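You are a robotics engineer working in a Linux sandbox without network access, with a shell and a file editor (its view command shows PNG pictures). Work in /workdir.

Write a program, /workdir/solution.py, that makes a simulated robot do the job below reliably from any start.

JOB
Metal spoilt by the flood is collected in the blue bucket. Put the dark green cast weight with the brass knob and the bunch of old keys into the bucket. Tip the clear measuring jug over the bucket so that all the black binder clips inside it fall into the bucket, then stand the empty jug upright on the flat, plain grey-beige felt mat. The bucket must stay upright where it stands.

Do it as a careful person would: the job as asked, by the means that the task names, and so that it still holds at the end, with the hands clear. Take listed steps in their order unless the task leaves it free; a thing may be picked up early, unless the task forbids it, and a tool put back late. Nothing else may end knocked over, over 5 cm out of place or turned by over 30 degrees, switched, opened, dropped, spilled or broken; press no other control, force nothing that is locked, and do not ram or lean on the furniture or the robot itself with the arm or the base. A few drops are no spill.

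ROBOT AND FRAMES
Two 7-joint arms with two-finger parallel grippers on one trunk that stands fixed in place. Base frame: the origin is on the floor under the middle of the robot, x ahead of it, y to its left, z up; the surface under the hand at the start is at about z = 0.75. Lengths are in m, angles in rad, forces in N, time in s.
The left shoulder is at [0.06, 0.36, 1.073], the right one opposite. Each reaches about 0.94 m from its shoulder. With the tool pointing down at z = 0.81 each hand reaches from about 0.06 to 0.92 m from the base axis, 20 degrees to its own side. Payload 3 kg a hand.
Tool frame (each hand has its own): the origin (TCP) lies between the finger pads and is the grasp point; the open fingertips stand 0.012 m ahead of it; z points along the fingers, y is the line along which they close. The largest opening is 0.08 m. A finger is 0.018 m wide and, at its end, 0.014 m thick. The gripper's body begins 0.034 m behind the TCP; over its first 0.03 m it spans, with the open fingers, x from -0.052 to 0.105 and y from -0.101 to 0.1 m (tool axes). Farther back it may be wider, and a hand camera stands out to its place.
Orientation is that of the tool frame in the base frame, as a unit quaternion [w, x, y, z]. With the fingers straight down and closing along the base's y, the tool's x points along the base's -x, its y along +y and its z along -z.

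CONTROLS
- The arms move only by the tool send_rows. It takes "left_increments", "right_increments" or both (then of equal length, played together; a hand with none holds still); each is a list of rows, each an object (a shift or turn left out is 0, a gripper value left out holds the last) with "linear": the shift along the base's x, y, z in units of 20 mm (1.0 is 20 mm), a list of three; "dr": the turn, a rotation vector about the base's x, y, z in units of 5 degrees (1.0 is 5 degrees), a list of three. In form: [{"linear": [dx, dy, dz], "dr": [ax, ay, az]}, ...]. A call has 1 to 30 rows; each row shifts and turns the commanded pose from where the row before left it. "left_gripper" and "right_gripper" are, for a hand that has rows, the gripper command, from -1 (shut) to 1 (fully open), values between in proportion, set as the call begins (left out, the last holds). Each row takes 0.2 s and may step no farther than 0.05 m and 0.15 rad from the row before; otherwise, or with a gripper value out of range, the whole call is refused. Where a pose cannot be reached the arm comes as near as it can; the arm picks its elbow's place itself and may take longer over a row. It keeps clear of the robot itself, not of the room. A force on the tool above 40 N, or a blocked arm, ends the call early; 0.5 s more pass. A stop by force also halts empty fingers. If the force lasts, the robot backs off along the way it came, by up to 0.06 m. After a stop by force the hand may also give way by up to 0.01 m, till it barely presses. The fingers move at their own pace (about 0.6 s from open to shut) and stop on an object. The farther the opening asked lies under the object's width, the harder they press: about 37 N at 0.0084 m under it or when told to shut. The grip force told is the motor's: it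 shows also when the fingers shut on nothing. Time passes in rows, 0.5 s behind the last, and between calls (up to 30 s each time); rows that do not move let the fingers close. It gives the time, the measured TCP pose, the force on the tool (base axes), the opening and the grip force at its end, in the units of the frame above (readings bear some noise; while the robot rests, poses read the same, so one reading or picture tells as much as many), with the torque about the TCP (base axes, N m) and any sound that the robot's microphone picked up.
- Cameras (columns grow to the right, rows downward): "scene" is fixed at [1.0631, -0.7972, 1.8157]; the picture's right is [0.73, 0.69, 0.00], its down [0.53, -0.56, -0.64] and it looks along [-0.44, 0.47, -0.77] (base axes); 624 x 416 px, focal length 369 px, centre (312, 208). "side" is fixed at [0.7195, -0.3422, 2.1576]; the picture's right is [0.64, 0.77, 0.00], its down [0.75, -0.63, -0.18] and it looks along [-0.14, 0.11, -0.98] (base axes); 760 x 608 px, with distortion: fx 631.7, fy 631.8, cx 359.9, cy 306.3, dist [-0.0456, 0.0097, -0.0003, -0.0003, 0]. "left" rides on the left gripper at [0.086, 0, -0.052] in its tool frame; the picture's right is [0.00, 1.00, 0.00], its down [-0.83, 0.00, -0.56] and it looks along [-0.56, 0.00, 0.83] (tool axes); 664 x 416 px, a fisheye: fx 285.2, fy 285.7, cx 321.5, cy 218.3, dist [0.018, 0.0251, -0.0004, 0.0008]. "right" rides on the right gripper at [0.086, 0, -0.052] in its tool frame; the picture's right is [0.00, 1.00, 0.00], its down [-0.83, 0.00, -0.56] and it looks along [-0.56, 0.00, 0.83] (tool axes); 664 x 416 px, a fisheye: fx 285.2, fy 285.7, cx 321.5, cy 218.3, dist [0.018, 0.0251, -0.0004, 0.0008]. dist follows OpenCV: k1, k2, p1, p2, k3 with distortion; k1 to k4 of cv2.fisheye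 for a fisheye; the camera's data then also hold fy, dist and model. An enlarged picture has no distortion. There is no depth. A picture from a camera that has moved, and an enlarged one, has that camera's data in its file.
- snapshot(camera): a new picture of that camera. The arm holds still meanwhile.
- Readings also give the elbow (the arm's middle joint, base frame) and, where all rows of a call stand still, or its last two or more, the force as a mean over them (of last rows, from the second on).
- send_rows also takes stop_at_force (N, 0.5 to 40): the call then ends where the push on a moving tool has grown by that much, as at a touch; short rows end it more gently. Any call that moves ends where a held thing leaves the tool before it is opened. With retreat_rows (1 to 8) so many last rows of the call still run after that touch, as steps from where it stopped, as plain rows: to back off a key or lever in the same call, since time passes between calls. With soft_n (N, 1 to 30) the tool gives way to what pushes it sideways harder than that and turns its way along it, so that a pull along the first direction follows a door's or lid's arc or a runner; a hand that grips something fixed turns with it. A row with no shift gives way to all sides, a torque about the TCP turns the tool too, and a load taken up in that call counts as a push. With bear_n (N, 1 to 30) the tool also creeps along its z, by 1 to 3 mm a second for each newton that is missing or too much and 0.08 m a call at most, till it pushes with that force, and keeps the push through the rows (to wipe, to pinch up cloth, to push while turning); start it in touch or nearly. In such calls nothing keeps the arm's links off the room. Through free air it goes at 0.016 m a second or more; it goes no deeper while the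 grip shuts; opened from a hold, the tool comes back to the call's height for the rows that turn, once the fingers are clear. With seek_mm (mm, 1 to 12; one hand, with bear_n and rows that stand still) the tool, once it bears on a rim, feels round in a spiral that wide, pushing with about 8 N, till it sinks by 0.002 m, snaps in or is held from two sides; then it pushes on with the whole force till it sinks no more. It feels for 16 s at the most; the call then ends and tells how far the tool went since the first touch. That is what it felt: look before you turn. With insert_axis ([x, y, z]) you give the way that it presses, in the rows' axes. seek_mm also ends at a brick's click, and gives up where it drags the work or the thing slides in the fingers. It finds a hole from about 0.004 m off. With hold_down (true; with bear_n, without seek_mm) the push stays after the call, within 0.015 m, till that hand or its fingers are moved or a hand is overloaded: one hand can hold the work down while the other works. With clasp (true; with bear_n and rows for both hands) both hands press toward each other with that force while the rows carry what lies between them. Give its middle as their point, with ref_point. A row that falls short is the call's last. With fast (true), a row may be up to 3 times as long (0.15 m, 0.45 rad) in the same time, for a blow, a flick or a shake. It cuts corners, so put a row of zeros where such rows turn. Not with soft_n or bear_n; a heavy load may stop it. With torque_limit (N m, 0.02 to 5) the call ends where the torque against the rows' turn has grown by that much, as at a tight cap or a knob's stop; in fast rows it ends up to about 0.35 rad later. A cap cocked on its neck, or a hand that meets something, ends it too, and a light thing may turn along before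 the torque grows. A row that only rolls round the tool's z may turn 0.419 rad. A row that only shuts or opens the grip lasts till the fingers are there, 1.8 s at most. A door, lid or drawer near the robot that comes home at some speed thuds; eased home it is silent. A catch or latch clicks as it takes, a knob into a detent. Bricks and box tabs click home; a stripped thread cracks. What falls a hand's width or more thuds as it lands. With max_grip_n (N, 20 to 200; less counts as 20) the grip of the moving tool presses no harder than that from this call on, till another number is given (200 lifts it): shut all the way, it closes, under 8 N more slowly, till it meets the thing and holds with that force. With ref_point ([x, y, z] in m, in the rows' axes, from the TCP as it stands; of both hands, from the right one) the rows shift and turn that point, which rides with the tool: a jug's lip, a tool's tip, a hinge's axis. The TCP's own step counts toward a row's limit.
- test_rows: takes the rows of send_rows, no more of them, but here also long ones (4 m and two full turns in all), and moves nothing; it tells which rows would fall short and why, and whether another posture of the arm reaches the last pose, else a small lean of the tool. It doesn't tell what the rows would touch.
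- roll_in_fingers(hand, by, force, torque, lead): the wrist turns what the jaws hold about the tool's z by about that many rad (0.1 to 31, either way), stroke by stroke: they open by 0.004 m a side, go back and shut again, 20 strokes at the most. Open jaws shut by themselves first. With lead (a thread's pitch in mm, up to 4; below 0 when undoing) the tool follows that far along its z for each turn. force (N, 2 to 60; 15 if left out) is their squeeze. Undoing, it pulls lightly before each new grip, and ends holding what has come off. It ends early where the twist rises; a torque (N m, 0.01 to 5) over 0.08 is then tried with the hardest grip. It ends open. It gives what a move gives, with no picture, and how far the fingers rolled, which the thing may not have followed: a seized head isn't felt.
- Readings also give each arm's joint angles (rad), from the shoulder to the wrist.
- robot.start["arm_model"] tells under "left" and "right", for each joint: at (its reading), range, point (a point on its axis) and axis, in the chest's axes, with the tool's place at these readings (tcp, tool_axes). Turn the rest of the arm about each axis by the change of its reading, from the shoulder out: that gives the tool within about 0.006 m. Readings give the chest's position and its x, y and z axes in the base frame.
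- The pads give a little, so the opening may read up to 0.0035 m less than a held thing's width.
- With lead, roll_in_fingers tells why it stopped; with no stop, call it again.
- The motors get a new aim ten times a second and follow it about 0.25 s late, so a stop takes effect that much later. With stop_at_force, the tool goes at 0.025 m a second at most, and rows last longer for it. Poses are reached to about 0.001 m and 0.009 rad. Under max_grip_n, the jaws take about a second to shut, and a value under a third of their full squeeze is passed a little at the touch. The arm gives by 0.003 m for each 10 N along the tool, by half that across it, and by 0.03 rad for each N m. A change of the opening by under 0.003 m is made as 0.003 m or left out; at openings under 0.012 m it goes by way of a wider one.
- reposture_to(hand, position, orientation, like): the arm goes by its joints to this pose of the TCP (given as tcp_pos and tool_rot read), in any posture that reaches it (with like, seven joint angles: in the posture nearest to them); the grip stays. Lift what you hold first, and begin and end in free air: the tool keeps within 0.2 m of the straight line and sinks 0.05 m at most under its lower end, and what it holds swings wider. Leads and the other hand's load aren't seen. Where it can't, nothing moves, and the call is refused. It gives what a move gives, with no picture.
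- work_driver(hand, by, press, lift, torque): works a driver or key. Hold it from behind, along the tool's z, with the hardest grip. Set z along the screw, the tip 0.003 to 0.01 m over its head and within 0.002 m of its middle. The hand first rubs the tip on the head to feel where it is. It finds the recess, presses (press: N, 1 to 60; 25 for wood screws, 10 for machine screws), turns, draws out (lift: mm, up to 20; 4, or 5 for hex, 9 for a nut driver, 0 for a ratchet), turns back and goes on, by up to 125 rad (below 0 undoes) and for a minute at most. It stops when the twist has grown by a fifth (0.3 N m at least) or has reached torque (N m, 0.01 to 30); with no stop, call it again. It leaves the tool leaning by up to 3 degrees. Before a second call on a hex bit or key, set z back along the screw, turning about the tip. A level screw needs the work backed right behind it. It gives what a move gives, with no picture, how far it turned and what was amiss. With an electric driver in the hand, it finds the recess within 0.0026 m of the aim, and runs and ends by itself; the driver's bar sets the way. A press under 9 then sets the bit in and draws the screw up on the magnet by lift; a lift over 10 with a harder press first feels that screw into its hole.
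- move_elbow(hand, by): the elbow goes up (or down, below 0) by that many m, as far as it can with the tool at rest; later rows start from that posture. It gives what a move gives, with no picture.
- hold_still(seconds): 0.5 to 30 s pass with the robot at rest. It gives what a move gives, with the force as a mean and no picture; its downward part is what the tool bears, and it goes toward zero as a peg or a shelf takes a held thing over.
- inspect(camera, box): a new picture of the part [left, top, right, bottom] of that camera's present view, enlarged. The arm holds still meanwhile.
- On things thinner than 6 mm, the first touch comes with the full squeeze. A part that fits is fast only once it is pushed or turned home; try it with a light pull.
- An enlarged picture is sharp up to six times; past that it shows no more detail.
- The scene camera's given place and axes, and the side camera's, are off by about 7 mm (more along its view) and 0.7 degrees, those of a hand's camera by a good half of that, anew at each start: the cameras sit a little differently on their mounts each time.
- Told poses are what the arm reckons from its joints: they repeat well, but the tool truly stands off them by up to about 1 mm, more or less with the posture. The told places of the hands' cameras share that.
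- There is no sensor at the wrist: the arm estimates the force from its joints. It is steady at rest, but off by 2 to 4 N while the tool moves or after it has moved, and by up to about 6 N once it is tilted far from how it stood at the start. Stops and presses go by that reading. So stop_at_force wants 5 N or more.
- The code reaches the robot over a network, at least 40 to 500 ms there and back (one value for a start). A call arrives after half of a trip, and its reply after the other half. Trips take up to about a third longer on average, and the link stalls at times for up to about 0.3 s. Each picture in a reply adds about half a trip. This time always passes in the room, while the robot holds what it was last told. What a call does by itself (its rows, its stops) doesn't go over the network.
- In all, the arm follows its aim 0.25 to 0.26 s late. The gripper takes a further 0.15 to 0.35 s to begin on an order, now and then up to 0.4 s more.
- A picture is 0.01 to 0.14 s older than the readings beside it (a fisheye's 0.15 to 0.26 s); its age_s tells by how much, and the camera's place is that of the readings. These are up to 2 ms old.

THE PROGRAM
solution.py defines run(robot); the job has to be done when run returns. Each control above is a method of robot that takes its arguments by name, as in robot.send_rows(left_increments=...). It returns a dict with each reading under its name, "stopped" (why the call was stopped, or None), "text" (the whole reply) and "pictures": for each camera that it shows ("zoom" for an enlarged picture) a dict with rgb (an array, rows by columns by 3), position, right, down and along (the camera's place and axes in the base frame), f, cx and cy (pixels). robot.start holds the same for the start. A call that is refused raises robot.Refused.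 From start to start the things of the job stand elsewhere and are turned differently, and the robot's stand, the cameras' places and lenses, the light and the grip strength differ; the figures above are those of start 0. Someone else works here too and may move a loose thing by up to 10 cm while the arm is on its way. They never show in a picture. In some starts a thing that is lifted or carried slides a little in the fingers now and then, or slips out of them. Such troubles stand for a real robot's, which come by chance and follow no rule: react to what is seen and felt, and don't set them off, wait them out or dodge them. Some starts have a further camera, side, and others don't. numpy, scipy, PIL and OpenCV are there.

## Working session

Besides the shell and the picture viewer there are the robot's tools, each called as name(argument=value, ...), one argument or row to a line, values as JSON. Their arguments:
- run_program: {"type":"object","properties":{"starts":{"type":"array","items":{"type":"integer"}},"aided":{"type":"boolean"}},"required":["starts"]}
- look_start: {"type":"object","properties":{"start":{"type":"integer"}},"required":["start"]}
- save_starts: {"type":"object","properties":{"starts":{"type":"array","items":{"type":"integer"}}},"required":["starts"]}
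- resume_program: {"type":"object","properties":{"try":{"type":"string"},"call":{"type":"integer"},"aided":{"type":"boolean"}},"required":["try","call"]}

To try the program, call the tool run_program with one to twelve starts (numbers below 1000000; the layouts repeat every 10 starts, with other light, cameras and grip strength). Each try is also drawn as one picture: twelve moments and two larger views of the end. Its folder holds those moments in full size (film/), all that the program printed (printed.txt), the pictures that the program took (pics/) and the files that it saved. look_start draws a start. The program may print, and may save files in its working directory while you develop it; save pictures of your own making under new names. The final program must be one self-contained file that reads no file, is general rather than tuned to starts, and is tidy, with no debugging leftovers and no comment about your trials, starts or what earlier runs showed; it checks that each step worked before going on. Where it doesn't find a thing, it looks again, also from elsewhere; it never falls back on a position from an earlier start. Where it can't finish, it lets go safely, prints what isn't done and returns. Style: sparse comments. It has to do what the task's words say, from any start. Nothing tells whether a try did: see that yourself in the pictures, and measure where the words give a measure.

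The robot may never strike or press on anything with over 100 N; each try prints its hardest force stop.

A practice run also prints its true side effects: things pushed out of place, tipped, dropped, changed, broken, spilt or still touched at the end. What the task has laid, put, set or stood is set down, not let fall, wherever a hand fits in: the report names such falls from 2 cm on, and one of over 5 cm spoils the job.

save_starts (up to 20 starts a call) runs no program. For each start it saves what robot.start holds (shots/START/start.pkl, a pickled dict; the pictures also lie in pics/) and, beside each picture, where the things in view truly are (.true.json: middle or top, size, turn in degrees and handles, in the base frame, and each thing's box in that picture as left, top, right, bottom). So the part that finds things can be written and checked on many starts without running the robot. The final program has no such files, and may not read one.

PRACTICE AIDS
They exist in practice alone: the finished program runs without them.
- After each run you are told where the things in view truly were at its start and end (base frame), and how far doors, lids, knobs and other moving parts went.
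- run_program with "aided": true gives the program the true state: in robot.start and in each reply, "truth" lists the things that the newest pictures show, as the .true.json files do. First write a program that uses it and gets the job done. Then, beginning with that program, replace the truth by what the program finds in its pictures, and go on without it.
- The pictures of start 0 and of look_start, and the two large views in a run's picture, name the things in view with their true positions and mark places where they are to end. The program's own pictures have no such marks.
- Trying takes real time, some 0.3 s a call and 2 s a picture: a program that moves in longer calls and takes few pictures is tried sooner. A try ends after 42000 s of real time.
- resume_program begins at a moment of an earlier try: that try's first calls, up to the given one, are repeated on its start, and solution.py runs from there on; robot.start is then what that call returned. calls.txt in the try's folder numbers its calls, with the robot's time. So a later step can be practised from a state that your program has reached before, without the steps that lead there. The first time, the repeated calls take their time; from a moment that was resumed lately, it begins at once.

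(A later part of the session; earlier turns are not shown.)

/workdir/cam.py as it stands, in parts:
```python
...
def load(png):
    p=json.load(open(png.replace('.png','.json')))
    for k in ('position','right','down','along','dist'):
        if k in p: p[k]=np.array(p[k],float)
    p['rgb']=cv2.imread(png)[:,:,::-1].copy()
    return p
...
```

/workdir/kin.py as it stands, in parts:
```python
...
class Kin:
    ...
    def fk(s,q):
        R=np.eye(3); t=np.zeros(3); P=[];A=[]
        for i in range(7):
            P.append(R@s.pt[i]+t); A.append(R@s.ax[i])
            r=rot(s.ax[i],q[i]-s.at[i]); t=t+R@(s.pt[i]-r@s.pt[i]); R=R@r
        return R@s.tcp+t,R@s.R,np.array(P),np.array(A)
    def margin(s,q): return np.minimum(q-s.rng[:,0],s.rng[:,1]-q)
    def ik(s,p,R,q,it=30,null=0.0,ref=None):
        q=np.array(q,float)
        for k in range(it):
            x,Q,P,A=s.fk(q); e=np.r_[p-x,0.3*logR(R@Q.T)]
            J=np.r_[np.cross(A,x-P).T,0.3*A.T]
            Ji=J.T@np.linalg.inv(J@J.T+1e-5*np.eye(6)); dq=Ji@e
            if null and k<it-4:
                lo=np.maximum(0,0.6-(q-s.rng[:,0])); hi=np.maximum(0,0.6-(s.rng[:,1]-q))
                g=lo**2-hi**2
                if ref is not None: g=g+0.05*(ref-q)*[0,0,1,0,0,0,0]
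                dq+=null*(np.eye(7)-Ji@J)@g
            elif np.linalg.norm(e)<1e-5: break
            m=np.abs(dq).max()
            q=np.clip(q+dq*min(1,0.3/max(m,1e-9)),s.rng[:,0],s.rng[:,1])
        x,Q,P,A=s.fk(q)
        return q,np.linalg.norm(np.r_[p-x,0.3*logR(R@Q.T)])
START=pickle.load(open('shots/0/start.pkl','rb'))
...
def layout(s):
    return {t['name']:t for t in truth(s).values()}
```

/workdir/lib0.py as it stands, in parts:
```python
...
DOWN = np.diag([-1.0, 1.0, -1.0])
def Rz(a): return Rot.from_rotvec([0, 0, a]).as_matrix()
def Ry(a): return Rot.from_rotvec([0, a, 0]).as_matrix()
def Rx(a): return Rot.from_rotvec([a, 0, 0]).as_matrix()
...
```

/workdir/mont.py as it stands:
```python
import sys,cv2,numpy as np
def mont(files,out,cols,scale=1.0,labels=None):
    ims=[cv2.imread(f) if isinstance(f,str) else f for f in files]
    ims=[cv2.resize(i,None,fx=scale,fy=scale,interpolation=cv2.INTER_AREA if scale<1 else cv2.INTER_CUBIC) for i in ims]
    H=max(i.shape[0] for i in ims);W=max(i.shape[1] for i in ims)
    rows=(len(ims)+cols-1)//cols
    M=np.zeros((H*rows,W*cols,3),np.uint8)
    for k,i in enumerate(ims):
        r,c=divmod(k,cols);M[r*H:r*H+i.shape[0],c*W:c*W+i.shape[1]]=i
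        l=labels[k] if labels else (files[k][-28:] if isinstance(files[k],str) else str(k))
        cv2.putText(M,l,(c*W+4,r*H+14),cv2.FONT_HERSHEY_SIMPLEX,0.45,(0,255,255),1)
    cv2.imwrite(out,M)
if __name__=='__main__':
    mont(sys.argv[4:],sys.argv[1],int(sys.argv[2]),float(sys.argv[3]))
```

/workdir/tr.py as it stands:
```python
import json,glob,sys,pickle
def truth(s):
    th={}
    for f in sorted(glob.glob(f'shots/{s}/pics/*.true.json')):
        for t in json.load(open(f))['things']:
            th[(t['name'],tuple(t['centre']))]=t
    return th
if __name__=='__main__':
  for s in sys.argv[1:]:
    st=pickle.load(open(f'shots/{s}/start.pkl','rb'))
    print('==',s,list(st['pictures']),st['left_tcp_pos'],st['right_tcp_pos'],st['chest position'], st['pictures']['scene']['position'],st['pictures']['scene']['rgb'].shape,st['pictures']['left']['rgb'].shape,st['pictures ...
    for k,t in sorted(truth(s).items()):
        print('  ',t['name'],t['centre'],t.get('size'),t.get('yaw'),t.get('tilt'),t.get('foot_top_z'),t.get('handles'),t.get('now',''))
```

View /workdir/v/a.png

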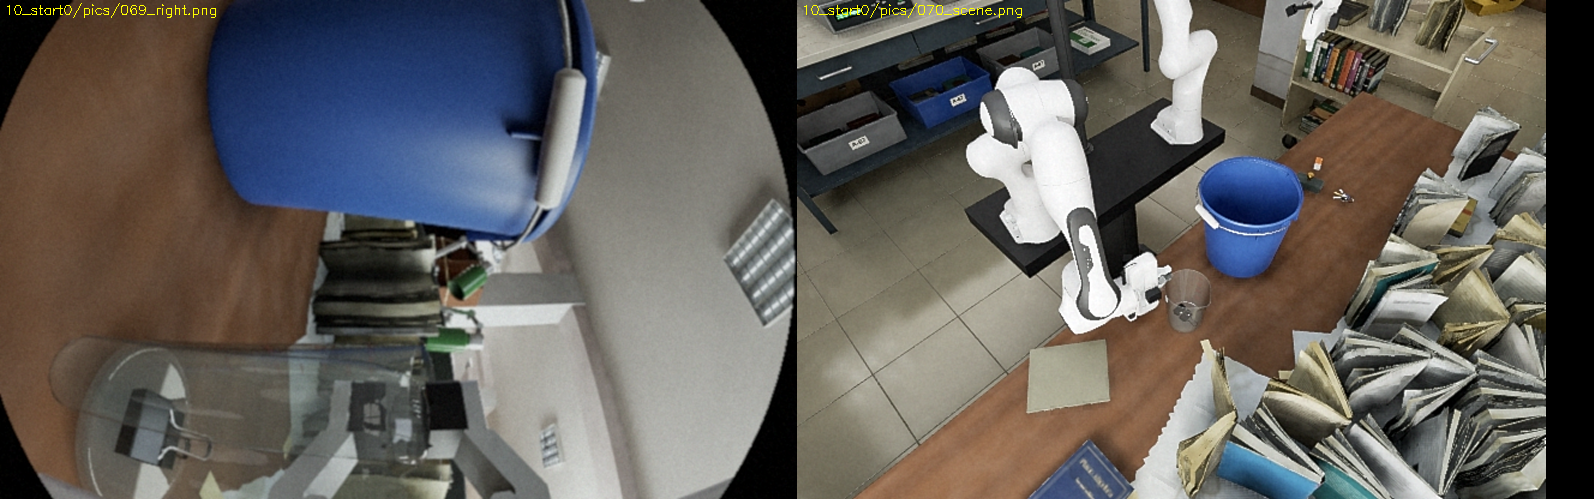

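```bash
cd /workdir; python3 - <<'E'
import re
s=open('kin.py').read()
s=s.replace("Ji=J.T@np.linalg.inv(J@J.T+1e-5*np.eye(6)); dq=Ji@e","Ji=J.T@np.linalg.inv(J@J.T+(2e-4+0.5*e@e)*np.eye(6)); dq=Ji@e")
s=s.replace("dq+=null*(np.eye(7)-Ji@J)@g","nv=np.linalg.svd(J)[2][-1]; dq+=null*nv*(nv@g)")
open('kin.py','w').write(s)
E
cat > t.py <<'E'
from kin import *
d=np.radians
k=Kin(START,'right')
def go(q,p0,R0,p1,R1):
    rv=Rot.from_matrix(R1@R0.T).as_rotvec(); n=int(max(np.linalg.norm(p1-p0)/.05,np.linalg.norm(rv)/.15))+1; worst=0; mm=9
    for i in range(1,n+1):
        q,e=k.ik(p0+(p1-p0)*i/n,Rot.from_rotvec(rv*i/n).as_matrix()@R0,q,it=14,null=.3); worst=max(worst,e); mm=min(mm,k.margin(q).min())
    return q,worst,mm
pt=np.array([-.071,0,.137]); Rt=Rz(d(-13))@Rx(d(90))@DOWN; lip=np.array([.071,0,.145])
for s in (0,2,3,5,6,9):
    L=layout(s); B=np.array(L['bucket']['centre']); J=np.array(L['measuring jug']['centre'])+[.015,0,0]; J[2]=.75
    q=np.array(START['right_joint angles']); p,R,_,_=k.fk(q)
    q,e,m=go(q,p,R,J+pt+[0,-.06,.2],Rt); q,e,m=go(q,J+pt+[0,-.06,.2],Rt,J+pt,Rt)
    az=np.degrees(np.arctan2(B[1]+.36,B[0]-.06))
    print(s,B[:2],'az%.0f'%az,'grasp',q.round(2),'%.3f'%e)
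    q0,e,m=go(q,J+pt,Rt,J+pt+[0,0,.3],Rt)
    for yaw in (-45,-30,-15,0,15,30):
        q=q0; p,R=J+pt+[0,0,.3],Rt; out=[]
        for t in (0,30,60,90,105,120,130,140,150):
            Rj=Rz(d(yaw))@Ry(d(t)); z=1.045+max(0,.145*np.cos(d(t))-.023*np.sin(d(t)))
            p1=np.array([B[0],B[1],z])-.025*Rz(d(yaw))[:,0]+Rj@(pt-lip); R1=Rj@Rt
            q,e,m=go(q,p,R,p1,R1); p,R=p1,R1; out.append('%.2f%s'%(m,'!' if e>.002 else ''))
            if t==140: qq=q; P=k.fk(q)[2]
        print('   yaw',yaw,' '.join(out),qq.round(2),'elbow',P[3].round(2),'wrist',P[5].round(2))
E
python3 t.py
```

```text
0 [0.608 0.004] az34 grasp [-0.02  0.59 -0.27  2.19  1.61  1.72 -1.19] 0.000
   yaw -45 0.00! 0.00! 0.35 0.43 0.53 0.60 0.43 0.29 0.16 [-1.59 -0.24  1.91  2.09  2.21  0.85  1.79] elbow [ 0.14 -0.26  1.37] wrist [ 0.49 -0.17  1.23]
   yaw -30 0.00! 0.00! 0.27 0.59 0.81 0.56 0.41 0.28 0.15 [-0.28  0.25  0.66  1.95  1.77  0.82  1.8 ] elbow [ 0.21 -0.35  1.36] wrist [ 0.54 -0.2   1.23]
   yaw -15 0.29 0.34 0.66 0.80 0.71 0.46 0.30 0.15 0.01 [ 0.36  0.33 -0.1   1.78  1.66  1.21  1.93] elbow [ 0.23 -0.3   1.34] wrist [ 0.59 -0.21  1.22]
   yaw 0 0.46 0.51 0.63 0.81 0.68 0.41 0.24 0.08 0.00! [ 0.29  0.5  -0.04  1.54  1.49  1.44  2.  ] elbow [ 0.28 -0.3   1.31] wrist [ 0.64 -0.21  1.21]
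   yaw 15 0.53 0.55 0.70 0.93 0.66 0.37 0.19 0.00 0.00! [ 0.3   0.71 -0.06  1.22  1.41  1.71  2.07] elbow [ 0.32 -0.29  1.26] wrist [ 0.69 -0.19  1.2 ]
   yaw 30 0.70 0.73 0.88 0.97 0.65 0.32 0.10 0.00! 0.00! [ 0.32  1.03 -0.12  0.69  1.44  1.99  2.08] elbow [ 0.36 -0.27  1.17] wrist [ 0.74 -0.17  1.19]
2 [0.537 0.092] az43 grasp [ 0.25  0.42 -0.33  2.55  1.77  1.66 -1.35] 0.000
   yaw -45 0.00! 0.30 0.42 0.37 0.39 0.42 0.44 0.42 0.29 [-1.18 -0.21  1.73  2.13  2.42  0.67  1.66] elbow [ 0.1  -0.26  1.38] wrist [ 0.43 -0.09  1.23]
   yaw -30 0.00! 0.02 0.34 0.47 0.63 0.56 0.38 0.24 0.11 [-1.52 -0.28  1.97  2.07  2.13  0.96  1.84] elbow [ 0.13 -0.24  1.37] wrist [ 0.47 -0.11  1.22]
   yaw -15 0.00! 0.00! 0.34 0.73 0.76 0.51 0.36 0.22 0.09 [0.31 0.24 0.18 1.91 1.74 0.99 1.86] elbow [ 0.2  -0.3   1.36] wrist [ 0.52 -0.12  1.22]
   yaw 0 0.35 0.51 0.67 0.79 0.70 0.44 0.28 0.13 0.00! [ 0.53  0.39 -0.1   1.71  1.6   1.3   1.95] elbow [ 0.23 -0.27  1.33] wrist [ 0.57 -0.12  1.21]
   yaw 15 0.38 0.51 0.64 0.84 0.67 0.40 0.23 0.06 0.00! [ 0.49  0.56 -0.08  1.45  1.47  1.55  2.02] elbow [ 0.27 -0.25  1.3 ] wrist [ 0.63 -0.1   1.21]
   yaw 30 0.42 0.60 0.75 0.96 0.66 0.37 0.17 0.00! 0.00! [ 0.51  0.79 -0.14  1.08  1.44  1.82  2.08] elbow [ 0.31 -0.23  1.24] wrist [ 0.67 -0.08  1.2 ]
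3 [0.714 0.178] az39 grasp [ 0.15  0.63 -0.05  2.08  1.89  1.46 -1.15] 0.000
   yaw -45 0.00! 0.20 0.23 0.34 0.37 0.21 0.10 0.01! 0.00! [ 0.15  1.48  2.1   0.61  1.64 -0.56  0.45] elbow [ 0.36 -0.24  1.14] wrist [ 0.69 -0.06  1.25]
   yaw -30 0.00! 0.00! 0.39 0.76 0.46 0.22 0.08 0.00! 0.00! [ 0.59  0.76 -0.1   1.14  1.79  0.73  2.08] elbow [ 0.29 -0.21  1.25] wrist [ 0.64 -0.02  1.2 ]
   yaw -15 0.21 0.27 0.72 0.77 0.43 0.13 0.00! 0.00! 0.00! [0.45 0.97 0.07 0.81 1.49 0.97 2.08] elbow [ 0.33 -0.22  1.18] wrist [ 0.68 -0.04  1.18]
   yaw 0 0.68 0.74 1.04 0.72 0.36 0.00! 0.00! 0.00! 0.00! [0.45 1.14 0.02 0.53 1.45 1.22 2.08] elbow [ 0.35 -0.22  1.13] wrist [ 0.7  -0.05  1.17]
   yaw 15 0.91 1.04 1.25 0.66 0.14! 0.00! 0.00! 0.00! 0.00! [0.36 1.18 0.33 0.5  1.14 1.34 2.08] elbow [ 0.35 -0.22  1.12] wrist [ 0.7  -0.05  1.17]
   yaw 30 0.94 1.27 1.18 0.15! 0.15! 0.00! 0.00! 0.00! 0.00! [0.33 1.2  0.49 0.49 0.97 1.47 2.08] elbow [ 0.35 -0.22  1.12] wrist [ 0.7  -0.05  1.16]
5 [ 0.668 -0.078] az25 grasp [-0.14  0.7  -0.24  1.97  1.55  1.75 -1.1 ] 0.000
   yaw -45 0.00! 0.00! 0.24 0.46 0.74 0.69 0.54 0.41 0.29 [-0.84  0.44  1.22  1.94  1.76  0.5   1.67] elbow [ 0.22 -0.43  1.35] wrist [ 0.56 -0.26  1.23]
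   yaw -30 0.07 0.11 0.45 0.83 0.73 0.47 0.32 0.17 0.04 [ 0.17  0.31 -0.03  1.82  1.72  1.08  1.9 ] elbow [ 0.23 -0.33  1.35] wrist [ 0.6  -0.28  1.22]
   yaw -15 0.53 0.57 0.69 0.83 0.68 0.41 0.25 0.09 0.00! [ 0.17  0.46 -0.07  1.6   1.56  1.34  1.99] elbow [ 0.27 -0.33  1.32] wrist [ 0.65 -0.29  1.21]
   yaw 0 0.53 0.55 0.69 0.91 0.66 0.37 0.19 0.01 0.00! [ 0.15  0.66 -0.06  1.3   1.44  1.6   2.06] elbow [ 0.32 -0.33  1.27] wrist [ 0.7  -0.29  1.21]
   yaw 15 0.65 0.68 0.83 0.95 0.64 0.32 0.11 0.00! 0.00! [ 0.17  0.94 -0.11  0.84  1.44  1.88  2.08] elbow [ 0.36 -0.32  1.19] wrist [ 0.75 -0.28  1.19]
   yaw 30 0.90 0.92 1.07 0.95 0.60 0.18 0.00! 0.00! 0.00! [0.13 1.15 0.07 0.48 1.31 2.03 2.08] elbow [ 0.38 -0.31  1.13] wrist [ 0.76 -0.26  1.18]
6 [ 0.599 -0.026] az32 grasp [-0.2   0.69 -0.34  2.02  1.44  1.87 -1.16] 0.000
   yaw -45 0.00! 0.11 0.37 0.45 0.56 0.60 0.53 0.48 0.41 [-0.91  0.16  1.31  2.12  2.07  0.62  1.6 ] elbow [ 0.17 -0.37  1.38] wrist [ 0.5  -0.21  1.24]
   yaw -30 0.00! 0.00! 0.31 0.64 0.79 0.54 0.40 0.27 0.14 [-0.13  0.16  0.43  2.02  1.79  0.93  1.81] elbow [ 0.19 -0.34  1.37] wrist [ 0.53 -0.23  1.22]
   yaw -15 0.34 0.40 0.62 0.72 0.72 0.47 0.31 0.17 0.03 [ 0.33  0.29 -0.11  1.85  1.64  1.25  1.91] elbow [ 0.22 -0.31  1.35] wrist [ 0.58 -0.24  1.22]
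   yaw 0 0.39 0.43 0.56 0.75 0.70 0.43 0.27 0.11 0.00! [ 0.23  0.45 -0.02  1.61  1.47  1.47  1.97] elbow [ 0.27 -0.31  1.32] wrist [ 0.64 -0.24  1.21]
   yaw 15 0.47 0.50 0.65 0.87 0.69 0.40 0.22 0.04 0.00! [ 0.24  0.64 -0.03  1.32  1.37  1.73  2.03] elbow [ 0.31 -0.3   1.28] wrist [ 0.69 -0.22  1.21]
   yaw 30 0.67 0.69 0.84 0.99 0.68 0.37 0.16 0.00! 0.00! [ 0.29  0.91 -0.1   0.89  1.38  2.01  2.08] elbow [ 0.35 -0.28  1.2 ] wrist [ 0.73 -0.19  1.2 ]
9 [0.606 0.137] az42 grasp [ 0.25  0.47 -0.2   2.4   1.88  1.57 -1.28] 0.000
   yaw -45 0.00! 0.00! 0.37 0.40 0.43 0.48 0.39 0.29 0.20 [ 1.35  0.39 -0.84  1.84  2.38  0.65  1.78] elbow [ 0.16 -0.21  1.34] wrist [ 0.49 -0.04  1.23]
   yaw -30 0.00! 0.00! 0.00 0.45 0.69 0.42 0.28 0.15 0.05 [ 1.11  0.43 -0.67  1.75  2.1   0.9   1.92] elbow [ 0.19 -0.21  1.33] wrist [ 0.54 -0.06  1.22]
   yaw -15 0.00 0.04 0.40 0.84 0.68 0.41 0.25 0.10 0.00! [0.32 0.49 0.23 1.56 1.64 0.92 1.97] elbow [ 0.26 -0.27  1.31] wrist [ 0.59 -0.07  1.21]
   yaw 0 0.52 0.57 0.86 0.92 0.61 0.33 0.15 0.00! 0.00! [0.44 0.66 0.03 1.3  1.52 1.24 2.08] elbow [ 0.29 -0.25  1.27] wrist [ 0.64 -0.07  1.2 ]
   yaw 15 0.57 0.76 0.90 0.88 0.57 0.26 0.05 0.00! 0.00! [ 0.48  0.93 -0.07  0.87  1.49  1.55  2.08] elbow [ 0.33 -0.23  1.2 ] wrist [ 0.69 -0.06  1.19]
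   yaw 30 0.60 0.86 1.02 0.86 0.51 0.11 0.00! 0.00! 0.00! [0.44 1.15 0.03 0.5  1.38 1.73 2.08] elbow [ 0.35 -0.22  1.13] wrist [ 0.7  -0.05  1.18]
```

```bash
cd /workdir; cat > core.py <<'E'
import cv2
import numpy as np
from scipy.spatial.transform import Rotation

DOWN = np.diag([-1.0, 1.0, -1.0])
UP = np.array([0.0, 0.0, 1.0])


def spin(vector):
    return Rotation.from_rotvec(vector).as_matrix()


def about(axis, degrees):
    return spin(np.radians(degrees) * np.eye(3)['xyz'.index(axis)])


def turn_between(a, b):
    return Rotation.from_matrix(b @ a.T).as_rotvec()


class Arm:
    def __init__(self, robot, side):
        self.robot, self.side = robot, side
        self.read(robot.start)

    def read(self, reply):
        w, x, y, z = reply[self.side + '_tool_rot']
        self.rot = Rotation.from_quat([x, y, z, w]).as_matrix()
        self.pos = np.array(reply[self.side + '_tcp_pos'])
        self.joints = np.array(reply[self.side + '_joint angles'])
        self.width = reply[self.side + '_gripper_width']
        self.force = np.array(reply[self.side + '_force'])
        self.stopped = reply.get('stopped')
        self.reply = reply

    def rows(self, poses, step=0.04, turn=0.12):
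        rows, pos, rot = [], self.pos, self.rot
        for p, r in poses:
            shift, twist = np.asarray(p) - pos, turn_between(rot, r)
            n = int(max(np.linalg.norm(shift) / step, np.linalg.norm(twist) / turn)) + 1
            rows += [{'linear': (shift / n / 0.02).tolist(), 'dr': (np.degrees(twist) / n / 5).tolist()}] * n
            pos, rot = np.asarray(p), r
        return rows

    def move(self, *poses, step=0.04, turn=0.12, opening=None, **options):
        rows = self.rows(poses, step, turn) or [{}]
        if opening is not None:
            options[self.side + '_gripper'] = opening / 0.04 - 1
        for i in range(0, len(rows), 30):
            self.read(self.robot.send_rows(**{self.side + '_increments': rows[i:i + 30]}, **options))
            if self.stopped:
                return False
        return not poses or (np.linalg.norm(self.pos - poses[-1][0]) < 0.008
                             and np.linalg.norm(turn_between(self.rot, poses[-1][1])) < 0.04)

    def test(self, *poses):
        return self.robot.test_rows(**{self.side + '_increments': self.rows(poses, 9, 3)})
E
cat > exp.py <<'E'
import pickle
LOG=[]
def tk(a,name):
    l=[t for t in a.reply['truth'] if t['name']==name]
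    return l[0] if l else None
def snap(a,tag,cam=None):
    r=a.robot.snapshot(camera=cam or a.side); a.reply['truth']=r['truth']
    LOG.append(dict(tag=tag,side=a.side,cam=cam or a.side,pic=r['pictures'][cam or a.side],truth=r['truth'],pos=a.pos,rot=a.rot,q=a.joints,width=a.width))
def rel(a):
    t=tk(a,'measuring jug')
    if t is None: return 'unseen'
    return '%s w%.1f%s'%(np.round((np.array(t['centre'])-a.pos)@a.rot*1000).astype(int),1000*a.width,' STOP '+a.stopped[11:70] if a.stopped else '')
PT=np.array([-.071,0,.137]); RT=about('z',-13)@about('x',90)@DOWN; LIP=np.array([.071,0,.145])
def held(base,R): return base+R@PT,R@RT
def pour(B,yaw0,yaw1,top):
    out=[]
    for t in list(range(0,top,15))+[top]:
        yaw=yaw0+(yaw1-yaw0)*min(1,t/105); R=about('z',yaw)@about('y',t)
        z=1.045+max(0,.145*np.cos(np.radians(t))-.023*np.sin(np.radians(t)))
        out.append(held(np.array([B[0],B[1],z])-.035*about('z',yaw)[:,0]-R@LIP,R))
    return out
def run(robot):
    try: go(robot)
    finally: pickle.dump(LOG,open('log.pkl','wb'))
def go(robot):
    L,A=Arm(robot,'left'),Arm(robot,'right')
    L.move(([.45,.5,1.25],DOWN))
    B=tk(A,'bucket')['centre']; M=np.array(tk(A,'pressing felt')['centre']); M[2]=.755
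    j=tk(A,'measuring jug')
    for i,(dx,dy,z,yaw,tilt) in enumerate([(0,-.1,1.2,0,0),(-.05,-.2,1.15,60,20),(0,0,1.15,-50,10),(-.03,0,1.02,0,20)]):
        A.move((np.array([j['centre'][0]+dx,j['centre'][1]+dy,z]),about('z',yaw)@about('y',tilt)@DOWN)); snap(A,'view%d'%i)
    for n in range(3):
        j=tk(A,'measuring jug')
        if j['tilt']>3: print('tipped',j); return
        Q=about('z',j['yaw']+180); J=np.array([*j['centre'][:2],j['foot_top_z'][0]])+Q@[.015,0,0]
        p,R=held(J,Q); back=-.06*R[:,2]-.005*Q[:,0]
        ok=A.move((p+back+.12*UP,R),(p+back,R),opening=.04)
        if n==0: snap(A,'pre')
        ok&=A.move((p-.005*Q[:,0],R),(p,R),step=.015,stop_at_force=8); A.move(opening=0); s=[rel(A)]
        if n==0: snap(A,'grip')
        ok&=A.move((p+.3*UP,R)); s.append(rel(A))
        az=np.degrees(np.arctan2(B[1]+.36,B[0]-.06))
        path=pour(B,az-35,az-65,130)
        if n==0:
            r=A.test(*path); print({k:v for k,v in r.items() if k not in('pictures','truth')}) if B[0]>.71 and B[1]>.17 else None
        ok&=A.move(path[0]); s.append(rel(A))
        if n==0: snap(A,'over')
        ok2=A.move(*path[1:]); s.append(rel(A)); q=A.joints; h=[x for x in A.reply['text'].split('\n') if 'heard' in x or 'lean' in x]
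        if n==0: snap(A,'tilt')
        ok&=A.move(*path[-2::-1]); s.append(rel(A))
        if n==0: snap(A,'back')
        p,R=held(M,about('z',-20))
        ok&=A.move((np.array([*p[:2],1.17]),R),(p+.08*UP,R)); s.append(rel(A))
        if n==0: snap(A,'mat')
        A.move((p-.01*UP,R),step=.01,stop_at_force=6); dz=A.pos[2]-p[2]
        A.move(opening=.04); A.move((A.pos-.07*R[:,2],R)); snap(A,'down'); j=tk(A,'measuring jug')
        print(ok,ok2,' | '.join(s),'q7 %.2f'%q[6],h,'dz%.4f'%dz,'t',j['tilt'])
        A.move((A.pos+.15*UP,R))
E
cat core.py exp.py > solution.py
```

```text
(no output)
```

run_program(
  starts=[3,10,11,12],
  aided=true,
)

```text
start 3: the program ran to its end; ended at 136 s after 55 calls; force stops 0; side effects: none; picture: runs/013_start3/film.png
truly, at the start (base frame, m): bench weight middle [0.616, 0.447, 0.777], turned 99.0 degrees; bucket middle [0.714, 0.178, 0.882], turned 141.0 degrees; bunch of keys middle [0.792, 0.622, 0.753], turned 34.0 degrees; measuring jug middle [0.685, -0.116, 0.822], turned 180.0 degrees; binder clip middle [0.717, -0.116, 0.762], turned -90.0 degrees; binder clip middle [0.694, -0.116, 0.778], turned -90.0 degrees; pressing felt middle [0.706, -0.422, 0.752], turned -120.0 degrees
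truly, at the end (base frame, m): bench weight middle [0.616, 0.447, 0.777], turned 99.0 degrees; bucket middle [0.714, 0.178, 0.882], turned 141.0 degrees; bunch of keys middle [0.792, 0.622, 0.753], turned 34.0 degrees; measuring jug middle [0.694, -0.418, 0.827], turned 155.0 degrees; binder clip middle [0.705, 0.242, 0.764], turned -11.0 degrees; binder clip middle [0.678, 0.245, 0.756], turned 125.0 degrees; pressing felt middle [0.706, -0.422, 0.752], turned -120.0 degrees; fanned book middle [0.954, -0.508, 0.865], turned -65.0 degrees
truly, parts that move: bucket handle turns from 93 (shut) to -93 (open) degrees: 93 at the start, 93 to 93 on the way, 93 at the end; wet hardback cover turns from 0 (shut) to 178 (open) degrees: -0 at the start, -0 to -0 on the way, -0 at the end
{'stopped': None, 'text': 'every row is in reach', 'every row is in reach': ''}
True True [-56 -61  13] w9.9 | [-56 -60  13] w9.9 | [-55 -60  13] w9.5 | [-56 -59  16] w9.9 | [-57 -59  14] w9.9 | [-55 -59  14] w9.9 q7 2.00 ['heard: thud, thud, thud'] dz-0.0036 t 0
True True [-56 -60  13] w9.9 | [-56 -60  13] w9.9 | [-55 -59  15] w9.9 | [-55 -59  15] w9.9 | [-55 -59  15] w9.9 | [-55 -59  15] w9.9 q7 2.01 [] dz-0.0032 t 0
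True True [-57 -60  13] w9.9 | [-57 -59  13] w9.9 | [-57 -59  13] w9.9 | [-57 -58  13] w9.9 | [-57 -59  11] w9.9 | [-56 -59  13] w9.5 q7 2.00 [] dz-0.0039 t 0

start 10: the program ran to its end; ended at 134 s after 55 calls; force stops 0; side effects: none; picture: runs/013_start10/film.png
truly, at the start (base frame, m): bench weight middle [0.62, 0.373, 0.777], turned 7.0 degrees; bucket middle [0.608, 0.004, 0.882], turned -14.0 degrees; bunch of keys middle [0.722, 0.453, 0.753], turned -178.0 degrees; measuring jug middle [0.635, -0.292, 0.822], turned 180.0 degrees; binder clip middle [0.667, -0.292, 0.762], turned -90.0 degrees; binder clip middle [0.643, -0.292, 0.778], turned -90.0 degrees; pressing felt middle [0.544, -0.621, 0.752], turned 52.0 degrees; bucket handle middle [0.576, -0.125, 0.988], turned to 93.0 degrees (shut 93.0, open -93.0)
truly, at the end (base frame, m): bench weight middle [0.62, 0.373, 0.777], turned 7.0 degrees; bucket middle [0.608, 0.004, 0.882], turned -14.0 degrees; bunch of keys middle [0.722, 0.453, 0.753], turned -178.0 degrees; measuring jug middle [0.534, -0.614, 0.827], turned 159.0 degrees; binder clip middle [0.57, -0.042, 0.762], turned -161.0 degrees; binder clip middle [0.606, 0.052, 0.779], turned 57.0 degrees; pressing felt middle [0.544, -0.621, 0.752], turned 52.0 degrees
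truly, parts that move: bucket handle turns from 93 (shut) to -93 (open) degrees: 93 at the start, 93 to 93 on the way, 93 at the end; wet hardback cover turns from 0 (shut) to 178 (open) degrees: -0 at the start, -0 to -0 on the way, -0 at the end
True True [-56 -59  12] w9.7 | [-55 -59  12] w9.7 | [-56 -60  12] w9.7 | [-56 -59  13] w9.7 | [-55 -59  16] w9.9 | [-55 -59  16] w9.9 q7 1.65 ['heard: thud, thud'] dz-0.0036 t 0
True True [-56 -60  13] w9.7 | [-55 -60  16] w9.9 | [-55 -60  16] w9.9 | [-55 -59  16] w9.9 | [-55 -59  16] w9.9 | [-54 -59  16] w9.9 q7 1.65 [] dz-0.0034 t 0
True True [-55 -60  12] w9.7 | [-56 -60  12] w9.7 | [-55 -59  15] w9.9 | [-55 -59  15] w9.9 | [-56 -59  15] w9.9 | [-55 -59  16] w9.9 q7 1.66 [] dz-0.0043 t 0

start 11: the program ran to its end; ended at 132 s after 55 calls; force stops 0; side effects: water jug tipped; water jug is still touched; picture: runs/013_start11/film.png
truly, at the start (base frame, m): bench weight middle [0.569, 0.41, 0.777], turned -114.0 degrees; bucket middle [0.694, 0.121, 0.882], turned 52.0 degrees; bunch of keys middle [0.787, 0.582, 0.753], turned -97.0 degrees; measuring jug middle [0.685, -0.168, 0.822], turned 180.0 degrees; binder clip middle [0.717, -0.168, 0.762], turned -90.0 degrees; binder clip middle [0.694, -0.168, 0.778], turned -90.0 degrees; pressing felt middle [0.685, -0.462, 0.752], turned 92.0 degrees
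truly, at the end (base frame, m): bench weight middle [0.569, 0.41, 0.777], turned -114.0 degrees; bucket middle [0.69, 0.12, 0.882], turned 55.0 degrees; bunch of keys middle [0.787, 0.582, 0.753], turned -97.0 degrees; measuring jug middle [0.588, -0.49, 0.966], turned -173.0 degrees; binder clip middle [0.65, 0.094, 0.756], turned 127.0 degrees; binder clip middle [0.654, 0.139, 0.762], turned 138.0 degrees; pressing felt middle [0.685, -0.462, 0.752], turned 92.0 degrees
truly, parts that move: bucket handle turns from 93 (shut) to -93 (open) degrees: 93 at the start, 93 to 93 on the way, 93 at the end
True True [-56 -60  13] w9.6 | [-56 -59  13] w9.6 | [-56 -59  13] w9.6 | [-56 -58  13] w9.6 | [-57 -59  14] w9.6 | [-55 -59  15] w9.6 q7 1.84 ['heard: thud, thud'] dz-0.0034 t 0
True True [-55 -60  12] w9.6 | [-56 -59  13] w9.6 | [-56 -60  13] w9.6 | [-56 -59  13] w9.6 | [-56 -59  13] w9.6 | [-55 -59  15] w9.6 q7 1.84 [] dz-0.0032 t 0
True True [-56 -60  15] w9.6 | [-43 -79   9] w12.2 | [-44 -78   9] w12.2 | [-43 -78   9] w12.2 | [-44 -79   9] w12.2 | [-44 -79  10] w12.2 q7 1.84 [] dz0.0304 t 12

start 12: the program ran to its end; ended at 134 s after 55 calls; force stops 0; side effects: none; picture: runs/013_start12/film.png
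truly, at the start (base frame, m): bench weight middle [0.399, 0.395, 0.777], turned -66.0 degrees; bucket middle [0.537, 0.092, 0.882], turned -69.0 degrees; bunch of keys middle [0.732, 0.559, 0.753], turned 32.0 degrees; measuring jug middle [0.535, -0.192, 0.822], turned -180.0 degrees; binder clip middle [0.567, -0.192, 0.762], turned -90.0 degrees; binder clip middle [0.544, -0.192, 0.778], turned -90.0 degrees; pressing felt middle [0.494, -0.581, 0.752], turned -139.0 degrees; bucket handle middle [0.413, 0.045, 0.988], turned to 93.0 degrees (shut 93.0, open -93.0)
truly, at the end (base frame, m): bench weight middle [0.399, 0.395, 0.777], turned -66.0 degrees; bucket middle [0.537, 0.092, 0.882], turned -69.0 degrees; bunch of keys middle [0.732, 0.559, 0.753], turned 32.0 degrees; measuring jug middle [0.483, -0.577, 0.827], turned 155.0 degrees; binder clip middle [0.556, 0.16, 0.762], turned 93.0 degrees; binder clip middle [0.513, 0.138, 0.762], turned 178.0 degrees; pressing felt middle [0.494, -0.581, 0.752], turned -139.0 degrees
truly, parts that move: bucket handle turns from 93 (shut) to -93 (open) degrees: 93 at the start, 93 to 93 on the way, 93 at the end
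True True [-56 -61  13] w9.9 | [-56 -61  13] w9.9 | [-56 -61  13] w9.9 | [-57 -59  14] w9.9 | [-57 -60  14] w9.9 | [-55 -59  13] w9.7 q7 1.65 ['heard: thud, thud'] dz-0.0038 t 0
True True [-57 -60  13] w9.7 | [-56 -59  13] w9.7 | [-57 -59  14] w9.7 | [-57 -59  14] w9.7 | [-58 -59  12] w9.7 | [-56 -60  13] w9.7 q7 1.67 [] dz-0.0039 t 0
True True [-56 -60  13] w9.7 | [-56 -60  13] w9.7 | [-56 -60  13] w9.7 | [-57 -59  13] w9.7 | [-56 -59  12] w9.7 | [-56 -60  13] w9.7 q7 1.66 [] dz-0.0039 t 0
```

```bash
cd /workdir
python3 - <<'E'
import pickle
from mont import mont
L=pickle.load(open('runs/013_start11/log.pkl','rb'))
print([l['tag'] for l in L])
import inspect; print(inspect.getsource(mont))
mont([l['pic']['rgb'][:,:,::-1].copy() for l in L[:12]],'v/a.png',3,0.9)
E
```

```text
['view0', 'view1', 'view2', 'view3', 'pre', 'grip', 'over', 'tilt', 'back', 'mat', 'down', 'down', 'down']
def mont(files,out,cols,scale=1.0,labels=None):
    ims=[cv2.imread(f) if isinstance(f,str) else f for f in files]
    ims=[cv2.resize(i,None,fx=scale,fy=scale,interpolation=cv2.INTER_AREA if scale<1 else cv2.INTER_CUBIC) for i in ims]
    H=max(i.shape[0] for i in ims);W=max(i.shape[1] for i in ims)
    rows=(len(ims)+cols-1)//cols
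    M=np.zeros((H*rows,W*cols,3),np.uint8)
    for k,i in enumerate(ims):
        r,c=divmod(k,cols);M[r*H:r*H+i.shape[0],c*W:c*W+i.shape[1]]=i
        l=labels[k] if labels else (files[k][-28:] if isinstance(files[k],str) else str(k))
        cv2.putText(M,l,(c*W+4,r*H+14),cv2.FONT_HERSHEY_SIMPLEX,0.45,(0,255,255),1)
    cv2.imwrite(out,M)
```

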